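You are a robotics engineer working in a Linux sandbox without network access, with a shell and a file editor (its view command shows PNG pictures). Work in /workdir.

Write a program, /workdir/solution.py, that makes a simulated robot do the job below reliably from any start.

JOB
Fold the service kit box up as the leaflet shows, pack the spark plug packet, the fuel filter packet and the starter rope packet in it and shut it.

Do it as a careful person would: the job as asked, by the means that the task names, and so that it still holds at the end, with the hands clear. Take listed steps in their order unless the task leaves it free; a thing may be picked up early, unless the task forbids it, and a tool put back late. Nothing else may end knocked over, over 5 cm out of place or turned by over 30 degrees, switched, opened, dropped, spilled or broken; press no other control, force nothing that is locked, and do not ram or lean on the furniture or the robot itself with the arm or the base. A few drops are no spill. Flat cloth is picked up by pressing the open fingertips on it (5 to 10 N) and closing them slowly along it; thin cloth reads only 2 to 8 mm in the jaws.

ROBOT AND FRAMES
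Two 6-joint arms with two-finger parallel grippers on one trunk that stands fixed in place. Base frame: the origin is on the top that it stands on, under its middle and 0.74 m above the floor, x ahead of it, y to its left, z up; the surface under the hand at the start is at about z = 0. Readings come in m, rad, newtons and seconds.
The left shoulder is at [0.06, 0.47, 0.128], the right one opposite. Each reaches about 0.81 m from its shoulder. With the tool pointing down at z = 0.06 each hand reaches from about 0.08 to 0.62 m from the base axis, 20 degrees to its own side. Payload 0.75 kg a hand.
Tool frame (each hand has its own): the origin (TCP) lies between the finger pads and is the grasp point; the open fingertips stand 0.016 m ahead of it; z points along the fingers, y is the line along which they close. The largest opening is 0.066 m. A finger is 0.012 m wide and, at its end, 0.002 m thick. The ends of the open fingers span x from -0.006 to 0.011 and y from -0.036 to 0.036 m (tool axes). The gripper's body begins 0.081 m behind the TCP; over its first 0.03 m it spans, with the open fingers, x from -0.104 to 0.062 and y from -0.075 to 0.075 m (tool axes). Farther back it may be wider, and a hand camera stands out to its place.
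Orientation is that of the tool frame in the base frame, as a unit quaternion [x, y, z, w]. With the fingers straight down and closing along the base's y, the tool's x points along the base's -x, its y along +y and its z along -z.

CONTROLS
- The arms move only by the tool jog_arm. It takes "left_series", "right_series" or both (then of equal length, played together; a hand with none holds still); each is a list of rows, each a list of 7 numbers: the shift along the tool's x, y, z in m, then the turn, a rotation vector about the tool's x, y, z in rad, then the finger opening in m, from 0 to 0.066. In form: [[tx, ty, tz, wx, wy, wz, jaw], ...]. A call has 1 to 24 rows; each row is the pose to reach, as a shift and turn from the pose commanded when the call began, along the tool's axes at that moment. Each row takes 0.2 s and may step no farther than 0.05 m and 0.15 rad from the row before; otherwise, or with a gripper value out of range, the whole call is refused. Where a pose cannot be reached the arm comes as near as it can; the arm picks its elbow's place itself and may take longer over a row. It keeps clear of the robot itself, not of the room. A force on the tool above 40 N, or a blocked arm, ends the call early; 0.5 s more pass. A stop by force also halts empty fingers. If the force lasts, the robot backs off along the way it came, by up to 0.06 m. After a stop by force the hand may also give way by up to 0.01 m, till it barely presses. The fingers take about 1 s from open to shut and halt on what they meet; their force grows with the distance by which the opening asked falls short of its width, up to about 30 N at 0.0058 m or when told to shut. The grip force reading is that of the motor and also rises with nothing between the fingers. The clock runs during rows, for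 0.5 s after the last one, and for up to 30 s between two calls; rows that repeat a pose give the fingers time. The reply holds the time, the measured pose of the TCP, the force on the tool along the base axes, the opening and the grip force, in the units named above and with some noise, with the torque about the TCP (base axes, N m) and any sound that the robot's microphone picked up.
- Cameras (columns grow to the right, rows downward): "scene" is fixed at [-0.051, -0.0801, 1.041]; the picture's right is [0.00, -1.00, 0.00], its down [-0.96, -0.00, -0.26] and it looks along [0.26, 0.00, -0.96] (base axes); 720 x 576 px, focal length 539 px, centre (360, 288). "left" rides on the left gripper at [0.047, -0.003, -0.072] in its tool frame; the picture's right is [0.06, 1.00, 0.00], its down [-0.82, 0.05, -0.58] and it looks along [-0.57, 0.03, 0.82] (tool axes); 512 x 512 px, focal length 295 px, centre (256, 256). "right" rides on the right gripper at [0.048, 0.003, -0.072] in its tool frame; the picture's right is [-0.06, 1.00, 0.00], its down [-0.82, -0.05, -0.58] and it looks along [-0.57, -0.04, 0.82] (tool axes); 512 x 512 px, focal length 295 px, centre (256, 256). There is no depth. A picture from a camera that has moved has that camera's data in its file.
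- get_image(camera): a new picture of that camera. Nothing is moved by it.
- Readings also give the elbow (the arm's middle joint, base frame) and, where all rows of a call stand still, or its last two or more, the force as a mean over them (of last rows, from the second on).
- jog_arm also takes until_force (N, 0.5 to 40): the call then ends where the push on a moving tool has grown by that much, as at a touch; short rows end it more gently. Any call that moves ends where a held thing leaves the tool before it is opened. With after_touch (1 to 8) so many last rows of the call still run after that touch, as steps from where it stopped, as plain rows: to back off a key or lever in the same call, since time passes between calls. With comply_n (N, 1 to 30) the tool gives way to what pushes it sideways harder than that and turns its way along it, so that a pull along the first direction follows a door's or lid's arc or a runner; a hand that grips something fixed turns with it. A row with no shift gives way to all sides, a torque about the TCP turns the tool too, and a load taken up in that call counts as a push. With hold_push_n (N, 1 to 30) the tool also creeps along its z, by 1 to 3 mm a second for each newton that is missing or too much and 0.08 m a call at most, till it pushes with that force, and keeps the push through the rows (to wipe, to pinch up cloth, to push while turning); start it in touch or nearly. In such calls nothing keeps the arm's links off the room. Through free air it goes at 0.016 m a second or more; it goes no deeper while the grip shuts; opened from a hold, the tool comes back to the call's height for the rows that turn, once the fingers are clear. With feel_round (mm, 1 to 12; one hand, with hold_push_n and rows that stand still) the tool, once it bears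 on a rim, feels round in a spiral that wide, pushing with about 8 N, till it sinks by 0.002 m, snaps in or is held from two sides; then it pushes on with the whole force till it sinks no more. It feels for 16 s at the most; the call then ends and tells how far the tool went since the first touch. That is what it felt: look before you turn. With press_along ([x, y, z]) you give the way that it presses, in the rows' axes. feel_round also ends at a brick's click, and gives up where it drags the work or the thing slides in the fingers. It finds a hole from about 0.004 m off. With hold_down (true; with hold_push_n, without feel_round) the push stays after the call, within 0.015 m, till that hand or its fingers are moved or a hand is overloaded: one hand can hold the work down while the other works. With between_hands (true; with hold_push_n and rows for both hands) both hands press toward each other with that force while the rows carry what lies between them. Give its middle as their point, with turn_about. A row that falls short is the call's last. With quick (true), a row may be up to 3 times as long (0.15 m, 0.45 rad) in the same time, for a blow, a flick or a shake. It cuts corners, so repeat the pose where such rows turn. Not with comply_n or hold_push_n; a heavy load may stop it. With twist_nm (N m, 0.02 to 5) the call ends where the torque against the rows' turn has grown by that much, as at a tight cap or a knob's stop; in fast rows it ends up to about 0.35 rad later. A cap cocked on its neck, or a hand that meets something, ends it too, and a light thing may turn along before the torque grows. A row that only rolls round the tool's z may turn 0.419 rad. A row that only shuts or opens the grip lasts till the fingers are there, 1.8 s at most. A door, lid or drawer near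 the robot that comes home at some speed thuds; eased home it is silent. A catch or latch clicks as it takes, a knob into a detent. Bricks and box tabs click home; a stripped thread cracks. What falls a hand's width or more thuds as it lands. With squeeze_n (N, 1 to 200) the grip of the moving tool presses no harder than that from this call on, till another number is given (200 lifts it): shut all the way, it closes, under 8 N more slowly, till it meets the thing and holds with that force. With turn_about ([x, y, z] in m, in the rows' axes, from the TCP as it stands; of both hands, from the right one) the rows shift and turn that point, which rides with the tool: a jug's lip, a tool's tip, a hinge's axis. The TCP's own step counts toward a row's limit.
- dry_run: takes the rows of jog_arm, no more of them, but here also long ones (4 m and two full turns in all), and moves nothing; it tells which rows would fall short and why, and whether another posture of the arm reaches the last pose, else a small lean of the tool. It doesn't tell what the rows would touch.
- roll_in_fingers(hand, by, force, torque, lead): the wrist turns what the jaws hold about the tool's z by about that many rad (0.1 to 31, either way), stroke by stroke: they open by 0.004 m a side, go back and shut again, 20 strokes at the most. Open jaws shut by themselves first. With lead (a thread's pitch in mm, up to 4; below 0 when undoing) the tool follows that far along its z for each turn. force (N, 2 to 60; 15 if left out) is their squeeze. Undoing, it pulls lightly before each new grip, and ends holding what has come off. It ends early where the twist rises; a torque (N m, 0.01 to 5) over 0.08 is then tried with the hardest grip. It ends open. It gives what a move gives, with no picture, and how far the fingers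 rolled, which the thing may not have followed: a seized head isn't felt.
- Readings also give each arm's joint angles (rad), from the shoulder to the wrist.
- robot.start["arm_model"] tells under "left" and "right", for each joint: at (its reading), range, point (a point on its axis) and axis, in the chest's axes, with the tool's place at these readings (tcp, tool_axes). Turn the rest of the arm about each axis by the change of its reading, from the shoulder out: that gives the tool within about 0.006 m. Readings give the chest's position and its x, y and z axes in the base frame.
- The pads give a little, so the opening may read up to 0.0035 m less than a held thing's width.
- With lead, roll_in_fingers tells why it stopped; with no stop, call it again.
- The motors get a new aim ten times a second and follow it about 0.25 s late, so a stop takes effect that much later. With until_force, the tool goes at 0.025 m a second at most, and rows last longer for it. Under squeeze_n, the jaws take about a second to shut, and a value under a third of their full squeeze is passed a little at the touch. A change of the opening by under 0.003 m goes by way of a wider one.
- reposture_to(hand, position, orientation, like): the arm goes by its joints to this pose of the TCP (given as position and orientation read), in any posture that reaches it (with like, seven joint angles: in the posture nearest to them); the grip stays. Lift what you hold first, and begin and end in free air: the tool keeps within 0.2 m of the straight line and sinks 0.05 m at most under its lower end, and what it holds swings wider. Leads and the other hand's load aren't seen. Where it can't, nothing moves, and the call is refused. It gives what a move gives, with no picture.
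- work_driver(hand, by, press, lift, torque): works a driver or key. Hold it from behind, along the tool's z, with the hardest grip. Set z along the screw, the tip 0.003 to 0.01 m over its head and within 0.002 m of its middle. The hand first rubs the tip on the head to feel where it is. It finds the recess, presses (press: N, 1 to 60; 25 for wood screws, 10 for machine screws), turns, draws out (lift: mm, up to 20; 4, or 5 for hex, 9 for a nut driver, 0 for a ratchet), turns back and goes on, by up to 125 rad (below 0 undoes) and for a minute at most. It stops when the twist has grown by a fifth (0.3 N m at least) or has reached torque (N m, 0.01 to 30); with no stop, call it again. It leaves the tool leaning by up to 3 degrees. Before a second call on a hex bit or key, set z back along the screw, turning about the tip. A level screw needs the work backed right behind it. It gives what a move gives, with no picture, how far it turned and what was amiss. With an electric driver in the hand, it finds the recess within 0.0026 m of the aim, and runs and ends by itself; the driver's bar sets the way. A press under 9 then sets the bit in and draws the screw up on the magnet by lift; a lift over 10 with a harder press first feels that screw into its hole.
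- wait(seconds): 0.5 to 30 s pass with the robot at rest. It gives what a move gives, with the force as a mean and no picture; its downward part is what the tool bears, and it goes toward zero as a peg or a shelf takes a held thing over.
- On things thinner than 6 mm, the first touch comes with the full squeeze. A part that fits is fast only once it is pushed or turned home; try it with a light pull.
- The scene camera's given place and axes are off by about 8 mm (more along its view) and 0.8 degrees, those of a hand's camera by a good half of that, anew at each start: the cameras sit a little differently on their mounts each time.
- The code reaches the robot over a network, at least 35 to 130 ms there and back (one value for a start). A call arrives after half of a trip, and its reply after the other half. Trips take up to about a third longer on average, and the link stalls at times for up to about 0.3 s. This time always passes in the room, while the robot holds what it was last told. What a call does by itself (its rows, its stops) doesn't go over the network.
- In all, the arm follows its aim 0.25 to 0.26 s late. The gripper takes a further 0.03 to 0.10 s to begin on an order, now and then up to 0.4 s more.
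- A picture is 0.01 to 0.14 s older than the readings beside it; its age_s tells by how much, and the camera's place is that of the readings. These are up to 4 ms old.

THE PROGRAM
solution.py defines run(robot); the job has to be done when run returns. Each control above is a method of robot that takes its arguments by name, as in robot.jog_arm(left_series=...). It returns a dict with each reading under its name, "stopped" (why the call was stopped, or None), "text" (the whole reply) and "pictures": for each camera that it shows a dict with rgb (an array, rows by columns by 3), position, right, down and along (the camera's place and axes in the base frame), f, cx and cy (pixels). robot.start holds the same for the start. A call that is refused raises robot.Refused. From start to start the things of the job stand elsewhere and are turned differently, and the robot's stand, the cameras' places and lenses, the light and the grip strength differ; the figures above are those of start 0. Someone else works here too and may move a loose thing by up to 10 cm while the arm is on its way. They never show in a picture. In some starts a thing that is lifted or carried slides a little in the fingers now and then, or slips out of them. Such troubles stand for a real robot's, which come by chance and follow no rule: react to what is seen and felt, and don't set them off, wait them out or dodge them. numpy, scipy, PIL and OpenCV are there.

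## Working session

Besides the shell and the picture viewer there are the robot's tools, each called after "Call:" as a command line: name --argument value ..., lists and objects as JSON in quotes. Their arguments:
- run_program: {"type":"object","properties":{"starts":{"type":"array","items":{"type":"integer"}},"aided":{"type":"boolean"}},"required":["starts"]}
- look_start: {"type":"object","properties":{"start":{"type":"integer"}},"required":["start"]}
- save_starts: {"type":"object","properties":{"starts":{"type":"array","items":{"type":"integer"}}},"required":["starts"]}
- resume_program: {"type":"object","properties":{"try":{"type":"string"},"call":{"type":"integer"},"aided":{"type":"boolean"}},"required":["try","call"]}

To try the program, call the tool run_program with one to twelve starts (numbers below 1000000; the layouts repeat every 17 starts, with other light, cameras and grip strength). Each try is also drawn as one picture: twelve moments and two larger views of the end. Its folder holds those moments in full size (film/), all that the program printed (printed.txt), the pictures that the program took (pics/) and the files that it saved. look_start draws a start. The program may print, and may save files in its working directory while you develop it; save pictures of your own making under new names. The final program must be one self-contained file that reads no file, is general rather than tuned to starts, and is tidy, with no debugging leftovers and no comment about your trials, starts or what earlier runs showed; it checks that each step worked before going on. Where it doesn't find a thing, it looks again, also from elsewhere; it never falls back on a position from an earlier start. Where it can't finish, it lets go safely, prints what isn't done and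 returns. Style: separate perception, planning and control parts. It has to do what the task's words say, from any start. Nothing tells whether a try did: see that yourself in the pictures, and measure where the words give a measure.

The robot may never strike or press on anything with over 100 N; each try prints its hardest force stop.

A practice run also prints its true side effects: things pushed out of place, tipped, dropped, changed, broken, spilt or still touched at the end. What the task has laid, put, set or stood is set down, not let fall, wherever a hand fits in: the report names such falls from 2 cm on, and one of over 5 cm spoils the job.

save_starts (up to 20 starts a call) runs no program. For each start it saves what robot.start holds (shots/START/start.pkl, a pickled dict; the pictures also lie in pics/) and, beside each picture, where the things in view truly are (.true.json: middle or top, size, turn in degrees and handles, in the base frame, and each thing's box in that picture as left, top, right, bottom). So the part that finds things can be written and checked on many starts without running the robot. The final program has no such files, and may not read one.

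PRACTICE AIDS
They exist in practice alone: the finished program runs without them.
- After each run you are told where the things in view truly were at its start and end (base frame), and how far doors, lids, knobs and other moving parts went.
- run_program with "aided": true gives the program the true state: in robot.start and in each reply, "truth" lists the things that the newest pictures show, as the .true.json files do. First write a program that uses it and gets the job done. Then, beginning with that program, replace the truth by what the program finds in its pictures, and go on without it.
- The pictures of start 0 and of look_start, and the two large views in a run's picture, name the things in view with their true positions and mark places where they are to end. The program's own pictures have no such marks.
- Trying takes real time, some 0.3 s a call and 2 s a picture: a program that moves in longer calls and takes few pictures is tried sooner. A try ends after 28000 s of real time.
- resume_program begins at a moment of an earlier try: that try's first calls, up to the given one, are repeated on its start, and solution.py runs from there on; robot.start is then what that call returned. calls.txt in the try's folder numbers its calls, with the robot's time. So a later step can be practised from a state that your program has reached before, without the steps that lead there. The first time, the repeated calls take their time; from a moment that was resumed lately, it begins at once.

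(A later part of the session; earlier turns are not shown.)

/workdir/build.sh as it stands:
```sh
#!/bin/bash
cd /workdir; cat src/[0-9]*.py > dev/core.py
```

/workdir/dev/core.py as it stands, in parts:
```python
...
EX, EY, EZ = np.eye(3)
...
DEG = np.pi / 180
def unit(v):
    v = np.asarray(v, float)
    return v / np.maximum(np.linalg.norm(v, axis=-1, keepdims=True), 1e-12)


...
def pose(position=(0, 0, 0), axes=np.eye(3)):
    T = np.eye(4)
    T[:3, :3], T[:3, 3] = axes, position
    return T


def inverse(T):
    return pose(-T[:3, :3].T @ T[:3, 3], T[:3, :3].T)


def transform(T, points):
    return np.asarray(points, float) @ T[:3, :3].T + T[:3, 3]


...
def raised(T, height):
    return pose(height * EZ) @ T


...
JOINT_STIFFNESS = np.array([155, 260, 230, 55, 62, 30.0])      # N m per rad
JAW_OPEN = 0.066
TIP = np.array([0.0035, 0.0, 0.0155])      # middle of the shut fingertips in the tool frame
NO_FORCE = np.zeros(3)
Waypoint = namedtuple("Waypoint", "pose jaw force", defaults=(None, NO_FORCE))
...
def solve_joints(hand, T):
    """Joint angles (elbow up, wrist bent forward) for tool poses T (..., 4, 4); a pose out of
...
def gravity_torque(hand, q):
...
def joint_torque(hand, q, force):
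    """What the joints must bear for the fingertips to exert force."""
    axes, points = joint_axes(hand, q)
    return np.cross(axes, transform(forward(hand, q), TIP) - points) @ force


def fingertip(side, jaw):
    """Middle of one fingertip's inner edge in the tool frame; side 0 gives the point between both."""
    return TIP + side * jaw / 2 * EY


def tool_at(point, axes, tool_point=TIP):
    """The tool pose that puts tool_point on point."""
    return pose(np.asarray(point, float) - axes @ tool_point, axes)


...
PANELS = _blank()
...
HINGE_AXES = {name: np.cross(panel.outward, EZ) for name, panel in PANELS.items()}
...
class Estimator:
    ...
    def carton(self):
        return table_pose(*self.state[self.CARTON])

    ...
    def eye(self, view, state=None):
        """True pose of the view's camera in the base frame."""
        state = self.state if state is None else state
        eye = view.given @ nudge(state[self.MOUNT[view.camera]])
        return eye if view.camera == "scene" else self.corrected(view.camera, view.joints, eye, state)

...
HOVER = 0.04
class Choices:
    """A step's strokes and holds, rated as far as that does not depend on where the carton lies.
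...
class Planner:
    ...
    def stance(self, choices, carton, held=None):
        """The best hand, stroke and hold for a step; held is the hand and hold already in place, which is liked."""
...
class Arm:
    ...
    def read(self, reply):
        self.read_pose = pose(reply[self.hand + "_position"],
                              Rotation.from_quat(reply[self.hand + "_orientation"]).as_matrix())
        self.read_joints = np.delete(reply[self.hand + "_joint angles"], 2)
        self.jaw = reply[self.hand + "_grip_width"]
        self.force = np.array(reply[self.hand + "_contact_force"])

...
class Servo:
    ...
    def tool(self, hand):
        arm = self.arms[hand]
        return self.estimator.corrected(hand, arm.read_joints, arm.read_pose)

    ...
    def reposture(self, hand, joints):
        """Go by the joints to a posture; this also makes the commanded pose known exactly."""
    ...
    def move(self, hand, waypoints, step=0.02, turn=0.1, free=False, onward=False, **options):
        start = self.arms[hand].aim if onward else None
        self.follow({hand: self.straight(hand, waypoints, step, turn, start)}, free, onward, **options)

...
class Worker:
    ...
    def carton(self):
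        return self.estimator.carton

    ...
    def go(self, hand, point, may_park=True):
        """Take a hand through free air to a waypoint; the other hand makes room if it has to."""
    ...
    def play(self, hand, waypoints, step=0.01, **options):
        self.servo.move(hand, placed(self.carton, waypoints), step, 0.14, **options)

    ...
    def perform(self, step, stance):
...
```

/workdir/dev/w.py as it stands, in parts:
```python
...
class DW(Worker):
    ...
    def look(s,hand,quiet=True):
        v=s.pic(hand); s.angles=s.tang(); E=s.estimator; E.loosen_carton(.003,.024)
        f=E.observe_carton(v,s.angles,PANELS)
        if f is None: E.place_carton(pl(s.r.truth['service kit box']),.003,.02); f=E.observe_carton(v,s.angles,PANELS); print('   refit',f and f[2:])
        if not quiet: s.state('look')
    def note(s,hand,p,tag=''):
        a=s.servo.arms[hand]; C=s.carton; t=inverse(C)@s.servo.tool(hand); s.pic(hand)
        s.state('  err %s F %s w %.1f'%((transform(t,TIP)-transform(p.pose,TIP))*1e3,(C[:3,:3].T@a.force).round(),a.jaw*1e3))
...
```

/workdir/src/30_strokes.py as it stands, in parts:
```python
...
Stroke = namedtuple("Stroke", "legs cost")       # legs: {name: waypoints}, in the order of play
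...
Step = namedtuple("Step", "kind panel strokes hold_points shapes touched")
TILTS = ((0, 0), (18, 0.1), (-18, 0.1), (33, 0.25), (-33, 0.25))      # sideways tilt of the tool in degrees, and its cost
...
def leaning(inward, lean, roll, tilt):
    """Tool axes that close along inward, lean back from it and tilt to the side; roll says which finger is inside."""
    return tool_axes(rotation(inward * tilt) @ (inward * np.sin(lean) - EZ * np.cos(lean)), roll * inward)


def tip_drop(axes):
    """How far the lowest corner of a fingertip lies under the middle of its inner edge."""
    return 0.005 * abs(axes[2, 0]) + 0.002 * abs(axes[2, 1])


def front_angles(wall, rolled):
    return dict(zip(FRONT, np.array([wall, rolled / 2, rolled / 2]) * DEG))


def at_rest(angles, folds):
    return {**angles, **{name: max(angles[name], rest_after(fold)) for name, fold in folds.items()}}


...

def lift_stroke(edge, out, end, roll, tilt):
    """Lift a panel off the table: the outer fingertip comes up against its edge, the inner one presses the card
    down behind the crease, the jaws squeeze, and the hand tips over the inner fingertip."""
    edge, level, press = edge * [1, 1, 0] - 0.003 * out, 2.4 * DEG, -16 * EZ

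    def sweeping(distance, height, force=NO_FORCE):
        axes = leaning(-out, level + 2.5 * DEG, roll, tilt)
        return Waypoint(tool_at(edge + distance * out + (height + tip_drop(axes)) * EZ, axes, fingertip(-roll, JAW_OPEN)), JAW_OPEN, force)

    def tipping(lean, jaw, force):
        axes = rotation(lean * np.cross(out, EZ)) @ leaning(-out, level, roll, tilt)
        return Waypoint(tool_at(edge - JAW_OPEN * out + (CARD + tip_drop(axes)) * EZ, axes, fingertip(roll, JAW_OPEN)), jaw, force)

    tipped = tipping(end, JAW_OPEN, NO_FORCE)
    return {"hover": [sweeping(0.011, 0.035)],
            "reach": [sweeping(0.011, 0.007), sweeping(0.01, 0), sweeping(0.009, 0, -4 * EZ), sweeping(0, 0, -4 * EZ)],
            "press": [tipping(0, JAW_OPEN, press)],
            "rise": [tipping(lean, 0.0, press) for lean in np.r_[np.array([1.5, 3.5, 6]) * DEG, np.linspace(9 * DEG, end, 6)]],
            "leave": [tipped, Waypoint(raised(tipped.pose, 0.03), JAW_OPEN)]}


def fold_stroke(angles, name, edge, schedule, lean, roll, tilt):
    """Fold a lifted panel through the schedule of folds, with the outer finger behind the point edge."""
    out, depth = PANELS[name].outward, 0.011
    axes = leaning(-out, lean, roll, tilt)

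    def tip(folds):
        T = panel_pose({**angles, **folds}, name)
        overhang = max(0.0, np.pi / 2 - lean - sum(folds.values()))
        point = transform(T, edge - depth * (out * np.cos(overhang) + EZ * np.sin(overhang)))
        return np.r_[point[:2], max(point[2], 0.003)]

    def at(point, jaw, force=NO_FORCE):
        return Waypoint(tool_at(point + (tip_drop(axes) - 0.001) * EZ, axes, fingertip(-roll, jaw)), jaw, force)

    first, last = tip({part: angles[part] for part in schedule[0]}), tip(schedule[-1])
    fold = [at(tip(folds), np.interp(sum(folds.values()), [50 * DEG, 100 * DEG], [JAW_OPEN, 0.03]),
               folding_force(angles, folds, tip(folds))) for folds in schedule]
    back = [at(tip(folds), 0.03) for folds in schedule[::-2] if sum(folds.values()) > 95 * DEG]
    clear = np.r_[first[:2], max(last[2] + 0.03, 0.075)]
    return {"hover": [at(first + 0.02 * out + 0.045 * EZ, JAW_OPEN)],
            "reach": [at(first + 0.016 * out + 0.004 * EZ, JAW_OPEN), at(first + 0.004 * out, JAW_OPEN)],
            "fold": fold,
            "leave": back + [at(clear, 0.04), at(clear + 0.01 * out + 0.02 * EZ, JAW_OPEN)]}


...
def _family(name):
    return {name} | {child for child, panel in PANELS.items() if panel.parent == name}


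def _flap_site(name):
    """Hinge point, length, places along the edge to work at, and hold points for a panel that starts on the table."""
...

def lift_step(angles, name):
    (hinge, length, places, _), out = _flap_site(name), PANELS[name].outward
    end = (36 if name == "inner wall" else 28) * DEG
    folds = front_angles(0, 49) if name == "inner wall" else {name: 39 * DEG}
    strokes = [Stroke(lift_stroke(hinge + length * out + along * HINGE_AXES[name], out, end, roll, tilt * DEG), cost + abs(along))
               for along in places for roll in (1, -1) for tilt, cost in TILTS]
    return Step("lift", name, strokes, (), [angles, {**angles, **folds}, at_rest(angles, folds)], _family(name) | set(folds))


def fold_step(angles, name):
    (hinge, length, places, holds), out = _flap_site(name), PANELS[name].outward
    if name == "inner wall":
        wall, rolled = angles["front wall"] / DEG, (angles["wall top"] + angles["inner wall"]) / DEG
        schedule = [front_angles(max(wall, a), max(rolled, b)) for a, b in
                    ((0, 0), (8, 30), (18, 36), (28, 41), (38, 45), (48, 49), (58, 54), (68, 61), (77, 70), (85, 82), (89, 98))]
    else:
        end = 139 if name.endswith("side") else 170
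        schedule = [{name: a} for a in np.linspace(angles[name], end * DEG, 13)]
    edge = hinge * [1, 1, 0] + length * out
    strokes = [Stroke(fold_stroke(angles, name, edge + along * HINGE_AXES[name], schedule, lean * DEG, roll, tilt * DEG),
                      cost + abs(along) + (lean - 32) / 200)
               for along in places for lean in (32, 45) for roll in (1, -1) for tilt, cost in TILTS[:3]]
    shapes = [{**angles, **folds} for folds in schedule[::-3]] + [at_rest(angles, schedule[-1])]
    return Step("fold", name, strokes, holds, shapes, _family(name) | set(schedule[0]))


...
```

```bash
cd /workdir && cat dev/ex.py dev/lg.py dev/mont.py; ls runs; cat shots/4/pics/000_scene.true.json | head -c 3500
```

```text
from h import *
def lean_axes(inward,lean,roll=1,side=0.):
    # tool leaning back from the push direction; roll=+1: tool +y is inward
    z=-EZ*np.cos(lean)+inward*np.sin(lean); z=rotation(inward*side)@z
    return tool_axes(z,roll*inward)
def best(hand,C,cands):
    sc=[min(joint_margin(solve_joints(hand,C@T)) for T,*_ in w) for w in cands]; i=int(np.argmax(sc)); print('  variant',i,np.round(np.array(sc)*100)); return cands[i]
def goto(d,hand,T,jaw=None,h=.13):
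    S=d.S; A=S.tool(hand); A2=A.copy(); A2[2,3]=max(A[2,3],h); B=T.copy(); B[2,3]=max(h,T[2,3])
    p=S.straight(hand,[(A2,None)],.035); q0=p[-1][0]; q1=solve_joints(hand,B); n=int(max(abs(q1-q0)/[.08,.08,.08,.12,.12,.14]))+1
    j=S.arms[hand].jaw_command if jaw is None else jaw
    p+=[(q0+(q1-q0)*k/n,j,NO_FORCE) for k in range(1,n+1)]+S.straight(hand,[(T,j)],.025,start=Waypoint(B,j))
    S.follow({hand:p},free=True)
def hold(d,hand,xy,az,lean,jaw=.05,force=15,look=True):
    C=d.E.carton; back=np.array([np.cos(az),np.sin(az),0]); z=-EZ*np.cos(lean)-back*np.sin(lean)
    low=np.array([0.0085,0,.0155]) if lean>.05 else TIP
    R=tool_axes(z,np.cross(EZ,back))
    if R[2,0]>0: R=tool_axes(z,-np.cross(EZ,back))
    T=tool_at([*xy,CARD],R,low); print('hold margin',joint_margin(solve_joints(hand,C@T)))
    goto(d,hand,C@pose(.04*EZ)@T,JAW_OPEN)
    if look: d.see(hand,'hold')
    C=d.E.carton
    d.S.move(hand,[(C@pose(.008*EZ)@T,jaw)],free=True); d.S.move(hand,[(C@pose(-.001*EZ)@T,None),(C@pose(-.001*EZ)@T,None,-force*EZ)],.004); d.show(hand,C@T,'held')
def fold_path(hinge,out,L,lean,roll,end,r,side=0.,pre=.004):
    R=lean_axes(-out,lean,roll,side); tp=fingertip(-roll,JAW_OPEN)
    at=lambda a,z:(tool_at(hinge*[1,1,0]+out*a+EZ*z,R,tp),JAW_OPEN)
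    z0=.002*np.sin(lean)
    w=[at(L+.012,.03),at(L+.008,z0+.003),at(L+.004,z0-.002),at(L-pre,z0-.002)]
    knee=np.arcsin(r/L)
    for a in np.arange(8*DEG,knee,8*DEG): w.append(at((L-pre)*np.cos(a),.001+(L-pre)*np.sin(a)))
    for a in np.r_[np.arange(80*DEG,end,15*DEG),end]: w.append(at(r*np.cos(a)+.0015*np.sin(a),.0015+r*np.sin(a)-.0015*np.cos(a)))
    return w
def flap_at(hinge,out,lean,roll,side=0.):
    R=lean_axes(-out,lean,roll,side); tp=fingertip(-roll,JAW_OPEN)
    return lambda a,z:(tool_at(hinge*[1,1,0]+out*a+EZ*z,R,tp),JAW_OPEN)
def lift_path(hinge,out,L,lean,roll,pre=.008,end=45*DEG,side=0.):
    at=flap_at(hinge,out,lean,roll,side); z0=.002*np.sin(lean)
    w=[at(L+.012,.03),at(L+.008,z0+.003),at(L+.005,z0-.002),at(L-pre,z0-.0015)]
    for a in np.linspace(0,end,8)[1:]: w.append(at((L-pre)*np.cos(a),.0005+(L-pre)*np.sin(a)))
    w.append(at((L+.012)*np.cos(end)+.006,(L+.008)*np.sin(end)))
    return w
def over_path(hinge,out,L,lean,roll,start,end,d=.012,side=0.):
    at=flap_at(hinge,out,lean,roll,side); w=[]
    def tip(a):
        b=min(a,np.pi/2-lean)
        p=np.array([L*np.cos(b)+.0015*np.sin(b)-d*np.sin(lean),L*np.sin(b)-.0015*np.cos(b)-d*np.cos(lean)])
        c,s=np.cos(a-b),np.sin(a-b); return c*p[0]-s*p[1],max(.003,.0015+s*p[0]+c*p[1])
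    x,z=tip(start); w=[at(L+.012,z+.01),at(L+.008,z)]
    for a in np.r_[np.arange(start,end,12*DEG),end]: w.append(at(*tip(a)))
    return w

def W(C,w): return [Waypoint(C@p[0],p[1],C[:3,:3]@p[2] if len(p)>2 else NO_FORCE) for p in w]
def lift_path(hinge,out,L,lean,roll,push=14,pre=.003,end=45*DEG,side=0.):
    at=flap_at(hinge,out,lean,roll,side); z0=.002*np.sin(lean)
    w=[at(L+.012,.03),at(L+.007,z0+.003),at(L+.004,z0-.0005),at(L-.001,z0-.0005),(*at(L-pre,z0-.0005),-push*out)]
    for a in np.linspace(0,end,max(2,int(end/(6*DEG))+1))[1:]: w.append((*at((L-pre)*np.cos(a),z0+(L-pre)*np.sin(a)),-push*(1-a)*(out*np.cos(a)+EZ*np.sin(a))))
    w.append(at((L+.012)*np.cos(end)+.006,(L+.008)*np.sin(end)))
    return w

def lift_path(hinge,out,L,lean,roll,push=14,pre=.003,end=45*DEG,side=0.,down=3):
    at=flap_at(hinge,out,lean,roll,side); z0=.002*np.sin(lean)
    w=[at(L+.012,.03),at(L+.007,z0+.003),(*at(L+.004,z0-.0005),-down*EZ),(*at(L-.001,z0-.0005),-down*(EZ+out)),(*at(L-pre,z0-.0005),-push*out-down*EZ)]
    for a in np.linspace(0,end,max(2,int(end/(6*DEG))+1))[1:]: w.append((*at((L-pre)*np.cos(a),z0+(L-pre)*np.sin(a)),-push*(1-a)*(out*np.cos(a)+EZ*np.sin(a))))
    w.append(at((L+.012)*np.cos(end)+.006,(L+.008)*np.sin(end)))
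    return w
def lift(d,hand,hinge,out,L,roll,lean=8*DEG,end=48*DEG,push=10,side=0.,look=True):
    S=d.S
    for k in range(3):
        w=W(d.E.carton,lift_path(hinge,out,L,lean,roll,push,end=end,down=6,side=side))
        if k==0 and look:
            goto(d,hand,w[0].pose,JAW_OPEN); d.see(hand,'prelift'); w=W(d.E.carton,lift_path(hinge,out,L,lean,roll,push,end=end,down=6,side=side))
        S.move(hand,w[:2],.008)
        S.move(hand,w[2:5],.005,onward=True); d.show(hand,side=-roll)
        S.move(hand,w[5:7],.005,onward=True); d.show(hand,side=-roll)
        tip=transform(inverse(d.E.carton)@S.tool(hand),fingertip(-roll,JAW_OPEN))-hinge
        if np.hypot(tip@out,tip[2])>L-.007:
            S.move(hand,w[7:-1],.006,onward=True); d.show(hand,side=-roll); d.see(hand,'lifted',loose=.001)
            S.move(hand,[w[-1]],.01); d.see(hand,'released',loose=.002); return
        print('SLIP'); S.move(hand,[w[0]],.01); d.see(hand)
def over(d,hand,hinge,out,L,roll,lean,start,end,side=0.,parts=2,dd=.012):
    S=d.S; C=d.E.carton; w=W(C,over_path(hinge,out,L,lean,roll,start,end,side=side,d=dd))
    S.move(hand,w[:2],.01)
    for part in np.array_split(np.arange(2,len(w)),parts):
        S.move(hand,[w[i] for i in part],.008); d.show(hand,w[part[-1]][0],side=-roll); d.see(hand,loose=.001)
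    T=w[-1][0]; S.move(hand,[(pose(C[:3,:3]@(.02*out+.04*EZ))@T,None),(pose(C[:3,:3]@(.06*out+.07*EZ))@T,None)]); d.see(hand,'rest')
def jawlift(d,hand,hinge,out,L,roll,lean=10*DEG,end=48*DEG,sq=8,side=0.,step=.006):
    S=d.S; C=d.E.carton; at=flap_at(hinge,out,lean,roll,side); z0=.002*np.sin(lean)
    w=W(C,[at(L+.012,.03),at(L+.007,z0+.003),(*at(L+.004,z0-.0005),-3*EZ)])
    S.move(hand,w[:2],.008); S.move(hand,w[2:],.004,onward=True); d.show(hand,side=-roll)
    S.grip(hand,0.,squeeze_n=sq); d.show(hand,side=-roll); print('  grip',S.reply[hand+'_finger_force'])
    S.arms[hand].aim=S.arms[hand].aim._replace(jaw=0.)
    for part in np.array_split(np.linspace(0,end,max(2,int(end/(6*DEG))+1))[1:],2 if end>.3 else 1):
        w=W(C,[(at(L*np.cos(a)+.004,z0+L*np.sin(a))[0],0.) for a in part])
        S.move(hand,w,step,onward=True); d.show(hand,side=-roll); d.see(hand,'lifted',loose=.001)
    S.grip(hand,JAW_OPEN,squeeze_n=200); S.move(hand,W(C,[at(L+.012,L*np.sin(end)+.01)])); d.see(hand,'released',loose=.002)
def lift_path(hinge,out,L,lean,roll,push=14,pre=.003,end=45*DEG,side=0.,down=3):
    at=flap_at(hinge,out,lean,roll,side); z0=.002*np.sin(lean)
    w=[at(L+.012,.03),at(L+.007,z0+.003),(*at(L+.004,z0-.0005),-down*EZ),(*at(L-.001,z0-.0005),-down*(EZ+out)),(*at(L-pre,z0-.0005),-push*out-down*EZ)]
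    for a in np.r_[np.array([0,1,2,3.5,5,7])*DEG,np.arange(9*DEG,end,2.3*DEG)]: w.append((*at((L-pre)*np.cos(a),z0+(L-pre)*np.sin(a)),-push*(out*np.cos(a)+EZ*np.sin(a))))
    w.append(at((L+.012)*np.cos(end)+.006,(L+.008)*np.sin(end)))
    return w
def lift(d,hand,hinge,out,L,roll,lean=10*DEG,end=45*DEG,push=13,side=0.,look=True):
    S=d.S
    for k in range(3):
        w=W(d.E.carton,lift_path(hinge,out,L,lean,roll,push,end=end,down=4,side=side))
        if k==0 and look:
            goto(d,hand,w[0].pose,JAW_OPEN); d.see(hand,'prelift'); w=W(d.E.carton,lift_path(hinge,out,L,lean,roll,push,end=end,down=4,side=side))
        S.move(hand,w[:2],.008)
        S.move(hand,w[2:5],.004,onward=True); d.show(hand,side=-roll)
        S.move(hand,w[5:-1],.004,onward=True); d.show(hand,side=-roll)
        tip=transform(inverse(d.E.carton)@S.tool(hand),fingertip(-roll,JAW_OPEN))-hinge
        d.see(hand,'lifted',loose=.002)
        if np.hypot(tip@out,tip[2])>L-.008:
            S.move(hand,[w[-1]],.01); d.see(hand,'released',loose=.002); return
        print('SLIP'); S.move(hand,[w[-1],w[0]],.01); d.see(hand)
def ear_path(s,f,side_angle,roll,h=.017,rho=.036,shut=.011):
    # s: +1 right, f:-1 front,+1 back
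    u=np.array([s*np.cos(side_angle),0,np.sin(side_angle)]); n=np.array([-s*np.sin(side_angle),0,np.cos(side_angle)]); o=f*EY
    H=np.array([s*HALF_WIDTH,f*EAR_HINGE,CARD/2]); R=tool_axes(-u,roll*n)
    def at(a,b,hh,jaw): return (tool_at(H+a*o+b*n+hh*u,R,fingertip(roll,jaw)),jaw)   # inner finger's face
    w=[at(rho,-.026,.075,JAW_OPEN),at(rho,-.026,h,JAW_OPEN)]
    for e in np.arange(0,151,15)*DEG:
        c,sn=np.cos(e),np.sin(e); back=.012*max(c,0); wide=.011*sn   # finger body offsets
        a,b=rho*c+sn*.0015+wide*(1 if e<2 else .8),rho*sn-c*.0015-back
        w.append(at(a,b,h,JAW_OPEN if e<1.8 else min(JAW_OPEN,b+.002+.03*(2.7-e))))
    w.append(at(-rho+.003,shut-.0015,h,shut))
    w+= [at(-rho+.003,.02,h,.03),at(-rho+.003,.022,.075,.033)]
    return w
def ear_path(s,f,side_angle,e0,roll,h=.027,rho=.045,end=162*DEG,hold_angle=82*DEG):
    def at(sa,e,hh,jaw):
        u=np.array([s*np.cos(sa),0,np.sin(sa)]); n=np.array([-s*np.sin(sa),0,np.cos(sa)]); o=f*EY
        H=np.array([s*HALF_WIDTH,f*EAR_HINGE,CARD/2]); dr=o*np.cos(e)+n*np.sin(e); nn=-o*np.sin(e)+n*np.cos(e)
        return (tool_at(H+rho*dr+hh*u,tool_axes(-u,roll*nn),TIP),jaw)
    w=[at(side_angle,e0,.075,JAW_OPEN),at(side_angle,e0,h,.03),at(side_angle,e0,h,0.)]
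    w+=[at(side_angle+(hold_angle-side_angle)*min(1,k/4),e,h,0.) for k,e in enumerate(np.linspace(e0,end,13)) if k]
    w+=[at(side_angle,e,h,0.) for e in np.linspace(end,95*DEG,5)[1:]]+[at(side_angle,90*DEG,h,.025),at(side_angle,90*DEG,.075,.025)]
    return w
def drag(d,hand,a,b,shift,rot,force,step=.012,turn=.08,tag=''):
    S,E=d.S,d.E; a,b=np.array([*a,3])/1e3,np.array([*b,3])/1e3; jaw=np.linalg.norm(a-b)-.002
    C0=E.carton; m=transform(C0,(a+b)/2)
    n=int(max(np.linalg.norm(shift)/step,abs(rot)/turn))+1
    Cs=[pose([*(np.array(shift)*k/n),0])@turn_about(m,rot*k/n*EZ)@C0 for k in range(n+1)]
    Ts=[tool_at((a+b)/2,tool_axes(-EZ,s*(a-b))) for s in(1,-1)]
    ms=[min(joint_margin(solve_joints(hand,C@T)) for C in Cs) for T in Ts]; T=Ts[int(np.argmax(ms))]
    b0=d.tbox()
    goto(d,hand,Cs[0]@pose(.02*EZ)@T,jaw)
    S.move(hand,[(Cs[0]@pose(.004*EZ)@T,None),(Cs[0]@T,None,-force*EZ)],.005); t0=S.tool(hand)
    S.move(hand,[(C@T,None,-force*EZ) for C in Cs[1:]],.02,.15,onward=True); 
    D=S.tool(hand)@inverse(t0); t=D@table_pose(*b0); print(tag,'margin %.2f'%max(ms),'tool says',t[:2,3]*1e3,'%.1f'%(np.arctan2(t[1,0],t[0,0])/DEG),'tilt',S.tool(hand)[2,:2]/DEG,'from',np.array(b0)*[1e3,1e3,1/DEG])
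    S.move(hand,[(pose(.05*EZ)@S.tool(hand),None)])
    S.view('scene'); d.state(); E.place_carton(d.tbox(),.002,.01)
import sys,pickle; sys.path.insert(0,'/workdir/dev')
from core import *
np.set_printoptions(precision=1,suppress=True,linewidth=220)
def logs(run):
    f=open('/workdir/runs/%s/log.pkl'%run,'rb'); L=[]
    while True:
        try: L.append(pickle.load(f))
        except EOFError: return L
if __name__=='__main__':
    run,h=sys.argv[1:3]; a,b=(int(x) for x in sys.argv[3:5]) if len(sys.argv)>3 else (0,9999)
    for n,name,k,r in logs(run):
        if a<=n<=b and h+'_position' in r: print(n,name,len(k.get(h+'_series',[])),'t%.0f'%r['t'],np.array(r[h+'_position'])*1e3,'F',r[h+'_contact_force'],'w%.1f'%(r[h+'_grip_width']*1e3),'g',r[h+'_finger_force'],np.delete(r[h+'_joint angles'],2).round(2).tolist(),r['stopped'] or '')
import sys,cv2,numpy as np,glob,os
# usage: mont.py out cols scale files...
out,cols,sc=sys.argv[1],int(sys.argv[2]),float(sys.argv[3]); ims=[]
for f in sys.argv[4:]:
    im=cv2.imread(f); im=cv2.resize(im,None,fx=sc*512/im.shape[0],fy=sc*512/im.shape[0],interpolation=cv2.INTER_AREA)
    cv2.putText(im,os.path.basename(f)[:-4],(4,16),0,.5,(0,255,255),1); ims.append(im)
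rows=[np.hstack(ims[i:i+cols]) for i in range(0,len(ims),cols)]
w=max(r.shape[1] for r in rows)
cv2.imwrite(out,np.vstack([np.pad(r,((0,0),(0,w-r.shape[1]),(0,0))) for r in rows]))
002_start4
003_start4
004_start4
005_start10
005_start4
005_start6
006_start4
007_start4
008_start4
009_start4
010_start4
011_start4
012_start4
013_start4
014_start4
015_start4
016_start4
017_start4
018_start4
019_start4
020_start4
021_start4
022_start4
023_start4
024_start4
025_start4
026_start4
027_start4
028_start4
{"time_s": 0.0, "things": [{"name": "service kit box", "centre": [0.214, -0.144, 0.002], "size": [0.193, 0.123, 0.003], "yaw": -38.0, "tilt": 0, "foot_top_z": [0.0, 0.003], "box": [381, 255, 463, 343]}, {"name": "spark plug packet", "centre": [0.087, 0.098, 0.01], "size": [0.075, 0.022, 0.02], "yaw": 172.0, "tilt": 0, "foot_top_z": [0.0, 0.02], "box": [324, 339, 336, 370]}, {"name": "service kit box inside", "top": [0.215, -0.143, 0.003], "size": [0.166, 0.086], "yaw": -38.0}, {"name": "fuel filter packet", "centre": [0.237, 0.162, 0.01], "size": [0.046, 0.03, 0.02], "yaw": 120.0, "tilt": 0, "foot_top_z": [0.0, 0.02], "box": [290, 287, 312, 307]}, {"name": "starter rope packet", "centre": [0.677, 0.152, 0.009], "size": [0.056, 0.046, 0.018], "yaw": 20.0, "tilt": 0, "foot_top_z": [0.0, 0.018], "box": [287, 127, 310, 153]}, {"name": "service kit box right back ear", "centre": [0.36, -0.153, 0.002], "handles": [[0.369, -0.134, 0.002]], "moves": "turns", "axis": [0.78, -0.62, 0.0], "pivot": [0.344, -0.174, 0.002], "now": 0.0, "shut_open": [90.0, 0.0], "box": [407, 234, 432, 254]}, {"name": "service kit box right side", "centre": [0.308, -0.219, 0.002], "moves": "turns", "axis": [-0.62, -0.78, 0.0], "pivot": [0.289, -0.204, 0.002], "now": 0.0, "shut_open": [90.0, 0.0], "box": [424, 241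, 471, 280]}, {"name": "box leaflet", "centre": [0.549, -0.132, 0.133], "size": [0.42, 0.193, 0.265], "yaw": -105.0, "tilt": 0, "foot_top_z": [0.0, 0.265], "box": [322, 81, 519, 224]}, {"name": "service kit box right lid wing", "centre": [0.404, -0.081, 0.002], "handles": [[0.421, -0.081, 0.002]], "moves": "turns", "axis": [-0.62, -0.78, 0.0], "pivot": [0.388, -0.072, 0.002], "now": 0.0, "shut_open": [90.0, 0.0], "box": [373, 216, 405, 245]}, {"name": "service kit box lid flap", "centre": [0.363, 0.044, 0.002], "handles": [[0.371, 0.054, 0.002]], "moves": "turns", "axis": [0.78, -0.62, 0.0], "pivot": [0.351, 0.029, 0.002], "now": 0.0, "shut_open": [90.0, 0.0], "box": [322, 221, 369, 277]}, {"name": "service kit box right front ear", "centre": [0.253, -0.287, 0.002], "handles": [[0.236, -0.303, 0.002]], "moves": "turns", "axis": [-0.78, 0.62, 0.0], "pivot": [0.272, -0.265, 0.002], "now": -0.0, "shut_open": [90.0, 0.0], "box": [463, 266, 489, 292]}, {"name": "service kit box back wall", "centre": [0.267, -0.077, 0.002], "moves": "turns", "axis": [0.78, -0.62, 0.0], "pivot": [0.252, -0.096, 0.002], "now": -0.0, "shut_open": [90.0, 0.0], "box": [365, 245, 422, 315]}, {"name": "service kit box left lid wing", "centre": [0.232, 0.055, 0.002], "handles": [[0.229, 0.072, 0.002]], "moves": "turns", "axis": [0.62, 0.78, 0.0], "pivot": [0.244, 0.042, 0.002], "now": 0.0, "shut_open": [90.0, 0.0], "box": [329, 281, 364, 306]}, {"name": "service kit box lid", "centre": [0.316, -0.015, 0.002], "moves": "turns", "axis": [0.78, -0.62, 0.0], "pivot": [0.281, -0.059, 0.002], "now": -0.0, "shut_open": [90.0, 0.0], "box": [330, 223, 406, 303]}, {"name": "service kit box front wall", "centre": [0.16, -0.211, 0.002], "moves": "turns", "axis": [-0.78, 0.62, 0.0], "pivot": [0.175, -0.192, 0.002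], "now": -0.0, "shut_open": [90.0, 0.0], "box": [422, 281, 479, 354]}, {"name": "service kit box wall top", "centre": [0.144, -0.232, 0.002], "moves": "turns", "axis": [-0.78, 0.62, 0.0], "pivot": [0.146, -0.229, 0.002], "now": -0.0, "shut_open": [90.0, 0.0], "box": [439, 292, 480, 354]}]}
```

View /workdir/start0/pics/000_scene.png

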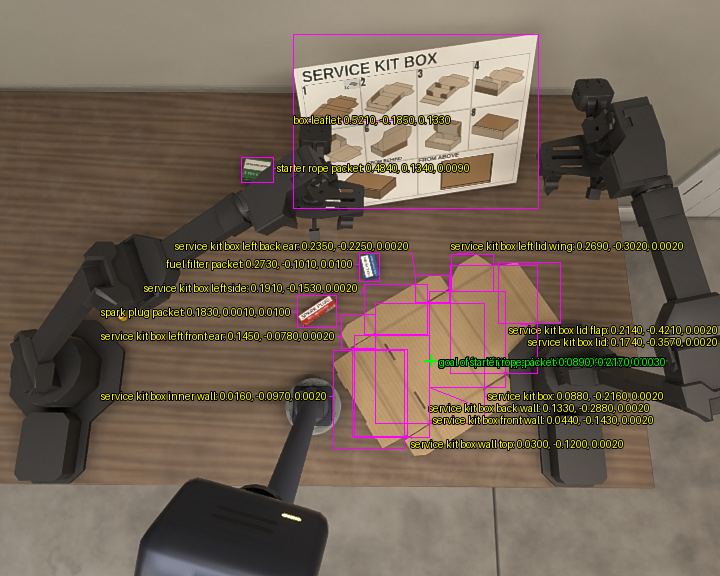

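```bash
cd /workdir && ls runs/028_start4 runs/028_start4/film && cat runs/028_start4/printed.txt runs/025_start4/printed.txt | cut -c1-220
```

```text
runs/028_start4:
c050_right.png
c056_right.png
c059_right.png
c061_right.png
c067_right.png
c070_right.png
c072_left.png
c078_left.png
c081_left.png
c084_right.png
c090_right.png
c093_right.png
c097_left.png
c103_left.png
c106_left.png
c108_right.png
c114_right.png
c117_right.png
calls.txt
film
film.png
log.pkl
pics
printed.txt
solution.py
v050_right.pkl
v056_right.pkl
v059_right.pkl
v061_right.pkl
v067_right.pkl
v070_right.pkl
v072_left.pkl
v078_left.pkl
v081_left.pkl
v084_right.pkl
v090_right.pkl
v093_right.pkl
v097_left.pkl
v103_left.pkl
v106_left.pkl
v108_right.pkl
v114_right.pkl
v117_right.pkl

runs/028_start4/film:
00_78s.png
01_85s.png
02_98s.png
03_103s.png
04_116s.png
05_123s.png
06_141s.png
07_149s.png
08_170s.png
09_183s.png
10_204s.png
11_206s.png
== left side right 0.97 0.03
   felt 0.4 [-11.4   9.4  31.3]
   w 59.0 [-6.2  9.2 30.8] 14.2
56   err [ 3.5 -4.5 -8.5] F [-2. -8.  3.] w 24.9 box [0.225, -0.198, 0.002] -9.0 0 
59 look box [0.238, -0.197, 0.002] -9.0 0 
== right side right 1.0 0
   felt -0.4 [13.1  8.1  9.2]
   w 37.6 [4.3 0.4 7.2] 10.9
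67   err [ -6.8  -7.5 -12. ] F [ 4. 10. -2.] w 0.0 box [0.224, -0.196, 0.002] -11.0 0 
   refit (180, np.float64(1.0))
70 look box [0.206, -0.189, 0.002] -11.0 0 
== left wing left 0.9460754160636847 0
   felt 0.2 [-8.6 16.5 19.8]
   w 58.2 [-5.7 14.7 18.4] 11.5
78   err [ 4.2  1.8 -8.6] F [-7. 12.  7.] w 26.2 box [0.204, -0.186, 0.002] -11.0 0 
81 look box [0.21, -0.191, 0.002] -11.0 0 
== right wing right 1.0 0
   felt 0.1 [14.4 14.4  9.9]
   w 35.7 [5.1 3.3 8.9] 12.8
90   err [ 1.2 -5.4 -5.7] F [ 6. 15.  8.] w 35.6 box [0.192, -0.191, 0.002] -12.0 0 RLW=29
   refit (56, np.float64(0.8484848484848485))
93 look box [0.186, -0.19, 0.002] -11.0 0 RLW=8
== flap left 1.0 0
   felt 0.6 [-6.6 20.  17.6]
   w 64.0 [-1.3  8.1 22.1] 13.1
103   err [-1.1 -3.  -6.3] F [-7. 15.  7.] w 35.5 box [0.185, -0.181, 0.002] -10.0 0 RLW=8
106 look box [0.185, -0.194, 0.002] -10.0 0 RLW=8
== inner wall right -0.17313546797017274 0.022
   [109] right hand out of reach, approached as far as the arm can row 4 (row 4: the arm would meet the robot's body; short by 0.011 m and 0.0 rad)
   felt 3.8 [-6.3 -6.3 -1.9]
   w 0.3 [ 0.2 -2.1  1.6] 18.2
114   err [-0.3  2.5  7.4] F [ -3. -10.  -0.] w 0.3 box [0.185, -0.194, 0.002] -10.0 0 RLW=8
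117 look box [0.185, -0.194, 0.002] -10.0 0 RLW=8
slide to [ 220. -200.  -10.]
   felt 1.0 [ 1.  13.6  4.8]
   felt 0.8 [ 1.4 11.1  5.6]
48 slid box [0.221, -0.196, 0.002] -10.0 0 
SNAP 48 
== lift left side right score 0.91 cost 0.00 hold (array([40., 30.]), array([ -0., -62., -79.]))
   felt 1.1 [  9.6 -22.    7.6]
59   err [ 9.8 -4.8 -3.9] F [-1. -1. -7.] w 65.6 box [0.231, -0.19, 0.002] -8.0 0 
61 look box [0.231, -0.19, 0.002] -8.0 0 
SNAP 61 
== fold left side right score 1.01 cost 0.00 hold (array([40., 30.]), array([ -0., -62., -79.]))
67   err [ 7.3 -7.1 -4. ] F [-2.  2.  5.] w 30.3 box [0.23, -0.189, 0.002] -8.0 0 
69 look box [0.23, -0.189, 0.002] -8.0 0 
SNAP 69 
== lift right side right score 0.94 cost 0.00 hold (array([-40.,  30.]), array([ 26., -26., -93.]))
   felt 0.4 [-0.7  5.  16.1]
85   err [-14.9  -2.9  -8.8] F [ 9.  9. -3.] w 65.9 box [0.223, -0.188, 0.002] -9.0 0 RS=4
87 look box [0.223, -0.188, 0.002] -9.0 0 RS=4
SNAP 87 
== fold right side right score 0.46 cost 0.03 hold (array([-40.,  30.]), array([ 26., -26., -93.]))
92   err [-3.8  0.2  2.7] F [14.  9.  6.] w 30.5 box [0.223, -0.188, 0.001] -9.0 0 RBE=-8 RS=139 RFE=-8
94 look box [0.223, -0.188, 0.002] -9.0 0 RS=72
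SNAP 94 
slide to [[[  60. -320. -180.]
  [  60. -320. -170.]
  [  60. -320. -160.]
  ...
  [ 420.  140.  150.]
  [ 420.  140.  160.]
  [ 420.  140.  170.]]]
Traceback (most recent call last):
  File "solution.py", line 10, in run
    d.do(mk,n,chs[i+1:]); d.snap()
    ~~~~^^^^^^^^^^^^^^^^
  File "/workdir/dev/w.py", line 42, in do
    g=s.planner.best_place(s.angles,table_place(s.carton),[[[ch]]]+list(later)); print('slide to',s.planner.places[g]*[1e3,1e3,1/DEG]); s.slide(g); s.state('slid')
                                                                                                                                        ~~~~~~~^^^
  File "/workdir/dev/core.py", line 1405, in slide
    route = self.planner.route(self.angles, here, goal)
  File "/workdir/dev/core.py", line 1019, in route
    while before[chain[-1]] < len(before):
          ^^^^^^^^^^^^^^^^^^^^^^^^^^^^^^^
ValueError: The truth value of an array with more than one element is ambiguous. Use a.any() or a.all()
```

```bash
cd /workdir && python - <<'EOF'
import re
p='src/30_strokes.py'; s=open(p).read()
a=s.index('def lift_stroke'); b=s.index('def fold_stroke')
s=s[:a]+'''def lift_stroke(hinge, out, length, end, roll, tilt):
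    """Lift a panel off the table by friction: the outer fingertip is pushed against its edge and rises."""
    axes = leaning(-out, 10 * DEG, roll, tilt)

    def at(radius, angle, height=0.0, force=NO_FORCE):
        point = hinge * [1, 1, 0] + radius * (out * np.cos(angle) + EZ * np.sin(angle)) + (height + tip_drop(axes)) * EZ
        return Waypoint(tool_at(point, axes, fingertip(-roll, JAW_OPEN)), JAW_OPEN, force)

    return {"hover": [at(length + 0.012, 0, 0.035)],
            "reach": [at(length + 0.008, 0, 0.006), at(length + 0.006, 0), at(length + 0.005, 0, 0, -4 * EZ),
                      at(length - 0.003, 0, 0, -4 * EZ)],
            "rise": [at(length - 0.003, angle) for angle in np.r_[np.array([0.5, 2, 3.5, 5, 7]) * DEG, np.arange(9 * DEG, end, 2.5 * DEG)]],
            "leave": [at(length + 0.03, end / 2), at(length + 0.03, end / 2, 0.035)]}


'''+s[b:]
a=s.index('def lift_step'); b=s.index('def fold_step')
s=s[:a]+'''def lift_step(angles, name):
    (hinge, length, places, holds), out = _flap_site(name), PANELS[name].outward
    end = (42 if name == "inner wall" else 36) * DEG
    folds = front_angles(0, 42) if name == "inner wall" else {name: end}
    strokes = [Stroke(lift_stroke(hinge + along * HINGE_AXES[name], out, length, end, roll, tilt * DEG), cost + abs(along))
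               for along in places for roll in (1, -1) for tilt, cost in TILTS]
    return Step("lift", name, strokes, holds, [angles, {**angles, **folds}, at_rest(angles, folds)], _family(name) | set(folds))


'''+s[b:]
open(p,'w').write(s)
EOF
./build.sh
cat > solution.py <<'EOF'
import sys; sys.path.insert(0,'/workdir/dev')
from w import *
def wrist_force(S,hand):
    a=S.arms[hand]; q=a.read_joints
    tau=(solve_joints(hand,a.command)-q-a.trail[:,1]*gravity_torque(hand,q))*JOINT_STIFFNESS
    J=np.stack([joint_torque(hand,q,e) for e in np.eye(3)],1); w=1/(a.trail[:,0]*JOINT_STIFFNESS+.1)
    return np.linalg.lstsq(J*w[:,None],tau*w,rcond=None)[0]
class X(DW):
    P=13; N=18
    def push(s,hand,way,force,waypoints,step=.01,**o):
        a=s.servo.arms[hand]
        s.play(hand,waypoints,step,onward=True,hold_push_n=force,press_along=(a.command[:3,:3].T@s.carton[:3,:3]@way).tolist(),**o)
    def sync(s,hand):
        s.servo.reposture(hand,solve_joints(hand,raised(s.servo.tool(hand),.005)))
    def hold(s,hand,T):
        if s.held and s.held[0]==hand and np.allclose(s.held[1],T): return
        s.let_go(); s.go(hand,Waypoint(s.carton@raised(T,HOVER),.045)); s.look(hand)
        s.play(hand,[Waypoint(raised(T,.014),0.),Waypoint(raised(T,.004),0.)],free=True); s.play(hand,[Waypoint(T,0.)],onward=True)
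        t=s.servo.reply['t']
        s.push(hand,-EZ,s.N,[Waypoint(T,0.)]*6,hold_down=True); s.held=hand,T
        print('  held',s.servo.reply['t']-t,s.servo.reply['text'][:0]); s.tell(hand,T)
    def tell(s,hand,T):
        a=s.servo.arms[hand]; C=s.carton
        print('    ',s.r.n,hand,'err',(transform(inverse(C)@s.servo.tool(hand),TIP)-transform(T,TIP))*1e3,'F',C[:3,:3].T@a.force,'t %.1f'%s.servo.reply['t'])
    def let_go(s):
        if s.held:
            hand,s.held=s.held[0],None; a=s.servo.arms[hand]
            s.servo.move(hand,[(raised(a.aim.pose,.05),None)],.012,onward=True); s.tell(hand,inverse(s.carton)@a.aim.pose); s.sync(hand)
    def _lift(s,hand,legs):
        out=legs['hover'][0].pose[:3,3]-legs['reach'][-1].pose[:3,3]; out=unit(out*[1,1,0])
        s.play(hand,legs['hover']+legs['reach'][:1]); s.play(hand,legs['reach'][1:],.004,onward=True); s.tell(hand,legs['reach'][-1].pose); s.tell(*s.held)
        s.push(hand,-out,s.P,legs['reach'][-1:]*6+legs['rise']); s.tell(hand,legs['rise'][-1].pose); s.tell(*s.held); s.note(hand,legs['rise'][-1])
        s.play(hand,legs['leave'],onward=True); s.tell(hand,legs['leave'][-1].pose); s.sync(hand)
def run(robot):
    d=X(robot,('025_start4',48))
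    for n in ['left side','right side','left wing','right wing','flap','inner wall']:
        ch=Choices(lift_step(d.angles,n)); st=d.planner.stance(ch,d.carton); print('==',n,st.hand,st.score,st.stroke and st.stroke.cost)
        if st.stroke:
            try: d.perform(ch.step,st); d.look(st.hand,False)
            except Trouble as e: print(e); d.servo.move(st.hand,[(raised(d.servo.tool(st.hand),.04),None)]); d.sync(st.hand)
EOF
```

```text
(no output)
```

Call:
resume_program --try "025_start4" --call 48 --aided true

```text
start 4: the program crashed; ended at 206 s after 70 calls; force stops 0; side effects: none; picture: runs/029_start4/film.png
truly, at the start (base frame, m): service kit box middle [0.214, -0.144, 0.002], turned -38.0 degrees; spark plug packet middle [0.087, 0.098, 0.01], turned 172.0 degrees; service kit box inside top [0.215, -0.143, 0.003], turned -38.0 degrees; fuel filter packet middle [0.237, 0.162, 0.01], turned 120.0 degrees; starter rope packet middle [0.677, 0.152, 0.009], turned 20.0 degrees; service kit box right back ear middle [0.36, -0.153, 0.002], turned to 0.0 degrees (shut 90.0, open 0.0); service kit box right side middle [0.308, -0.219, 0.002], turned to 0.0 degrees (shut 90.0, open 0.0); box leaflet middle [0.549, -0.132, 0.133], turned -105.0 degrees; service kit box right lid wing middle [0.404, -0.081, 0.002], turned to 0.0 degrees (shut 90.0, open 0.0); service kit box lid flap middle [0.363, 0.044, 0.002], turned to 0.0 degrees (shut 90.0, open 0.0); service kit box right front ear middle [0.253, -0.287, 0.002], turned to -0.0 degrees (shut 90.0, open 0.0); service kit box back wall middle [0.267, -0.077, 0.002], turned to -0.0 degrees (shut 90.0, open 0.0); service kit box left lid wing middle [0.232, 0.055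, 0.002], turned to 0.0 degrees (shut 90.0, open 0.0); service kit box lid middle [0.316, -0.015, 0.002], turned to -0.0 degrees (shut 90.0, open 0.0); service kit box front wall middle [0.16, -0.211, 0.002], turned to -0.0 degrees (shut 90.0, open 0.0); service kit box wall top middle [0.144, -0.232, 0.002], turned to -0.0 degrees (shut 90.0, open 0.0)
truly, at the end (base frame, m): service kit box middle [0.236, -0.212, 0.002], turned -7.0 degrees; spark plug packet middle [0.087, 0.098, 0.01], turned 172.0 degrees; service kit box inside top [0.237, -0.21, 0.003], turned -7.0 degrees; fuel filter packet middle [0.237, 0.162, 0.01], turned 120.0 degrees; starter rope packet middle [0.677, 0.152, 0.009], turned 20.0 degrees; service kit box lid middle [0.256, -0.048, 0.002], turned to 0.1 degrees (shut 90.0, open 0.0); service kit box right lid wing middle [0.365, -0.058, 0.004], turned to 7.8 degrees (shut 90.0, open 0.0); service kit box back wall middle [0.247, -0.127, 0.002], turned to -0.1 degrees (shut 90.0, open 0.0); service kit box left lid wing middle [0.148, -0.032, 0.004], turned to 9.2 degrees (shut 90.0, open 0.0); service kit box lid flap middle [0.265, 0.027, 0.002], turned to 0.1 degrees (shut 90.0, open 0.0); service kit box left back ear middle [0.127, -0.114, 0.002], turned to 0.1 degrees (shut 90.0, open 0.0); service kit box right back ear middle [0.365, -0.142, 0.004], turned to 0.3 degrees (shut 90.0, open 0.0); service kit box left side middle [0.117, -0.198, 0.002], turned to 0.4 degrees (shut 90.0, open 0.0); service kit box right side middle [0.356, -0.226, 0.004], turned to 4.9 degrees (shut 90.0, open 0.0); box leaflet middle [0.549, -0.132, 0.133], turned -105.0 degrees; service kit box front wall middle [0.226, -0.297, 0.002], turned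 to 0.1 degrees (shut 90.0, open 0.0)
truly, parts that move: service kit box right back ear turns from 90 (shut) to 0 (open) degrees: 0 at the start, 0 to 0.3 on the way, 0.3 at the end; service kit box right side turns from 90 (shut) to 0 (open) degrees: 0 at the start, 0 to 4.9 on the way, 4.9 at the end; service kit box right lid wing turns from 90 (shut) to 0 (open) degrees: 0 at the start, 0 to 7.8 on the way, 7.8 at the end; service kit box lid flap turns from 90 (shut) to 0 (open) degrees: 0 at the start, 0 to 0.1 on the way, 0.1 at the end; service kit box right front ear turns from 90 (shut) to 0 (open) degrees: -0 at the start, -0 to 0.3 on the way, 0.2 at the end; service kit box back wall turns from 90 (shut) to 0 (open) degrees: -0 at the start, -0.1 to 0.2 on the way, -0.1 at the end; service kit box left lid wing turns from 90 (shut) to 0 (open) degrees: 0 at the start, 0 to 9.2 on the way, 9.2 at the end; service kit box lid turns from 90 (shut) to 0 (open) degrees: -0 at the start, -0.2 to 0.1 on the way, 0.1 at the end
    try: d.perform(ch.step,st); d.look(st.hand,False)
         ~~~~~~~~~^^^^^^^^^^^^
  File "/workdir/dev/core.py", line 1364, in perform
    self.hold(OTHER[hand], stance.hold)
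    ~~~~~~~~~^^^^^^^^^^^^^^^^^^^^^^^^^^
  File "solution.py", line 17, in hold
    s.let_go(); s.go(hand,Waypoint(s.carton@raised(T,HOVER),.045)); s.look(hand)
                ~~~~^^^^^^^^^^^^^^^^^^^^^^^^^^^^^^^^^^^^^^^^^^^^^^
  File "/workdir/dev/core.py", line 1309, in go
    self.park(other)
    ~~~~~~~~~^^^^^^^
  File "/workdir/dev/core.py", line 1322, in park
    self.go(hand, Waypoint(Planner.PARKED[hand], JAW_OPEN), may_park=False)
    ~~~~~~~^^^^^^^^^^^^^^^^^^^^^^^^^^^^^^^^^^^^^^^^^^^^^^^^^^^^^^^^^^^^^^^^
  File "/workdir/dev/core.py", line 1315, in go
    raise Trouble("the %s hand has no free way" % hand)
core.Trouble: the left hand has no free way

During handling of the above exception, another exception occurred:

Traceback (most recent call last):
  File "solution.py", line 40, in run
    except Trouble as e: print(e); d.servo.move(st.hand,[(raised(d.servo.tool(st.hand),.04),None)]); d.sync(st.hand)
                                                                                                     ~~~~~~^^^^^^^^^
  File "solution.py", line 14, in sync
    s.servo.reposture(hand,solve_joints(hand,raised(s.servo.tool(hand),.005)))
    ~~~~~~~~~~~~~~~~~^^^^^^^^^^^^^^^^^^^^^^^^^^^^^^^^^^^^^^^^^^^^^^^^^^^^^^^^^
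  File "/workdir/dev/core.py", line 1197, in reposture
    self._read(self.robot.reposture_to(hand=hand, position=T[:3, 3].tolist(), like=np.insert(target, 2, 0).tolist(),
               ~~~~~~~~~~~~~~~~~~~~~~~^^^^^^^^^^^^^^^^^^^^^^^^^^^^^^^^^^^^^^^^^^^^^^^^^^^^^^^^^^^^^^^^^^^^^^^^^^^^^^
  File "/workdir/dev/h.py", line 12, in f
    s.n+=1; r=getattr(s._r,name)(**k); s.take(r)
              ~~~~~~~~~~~~~~~~~~^^^^^
Refused: it found no way there; nothing moved
```

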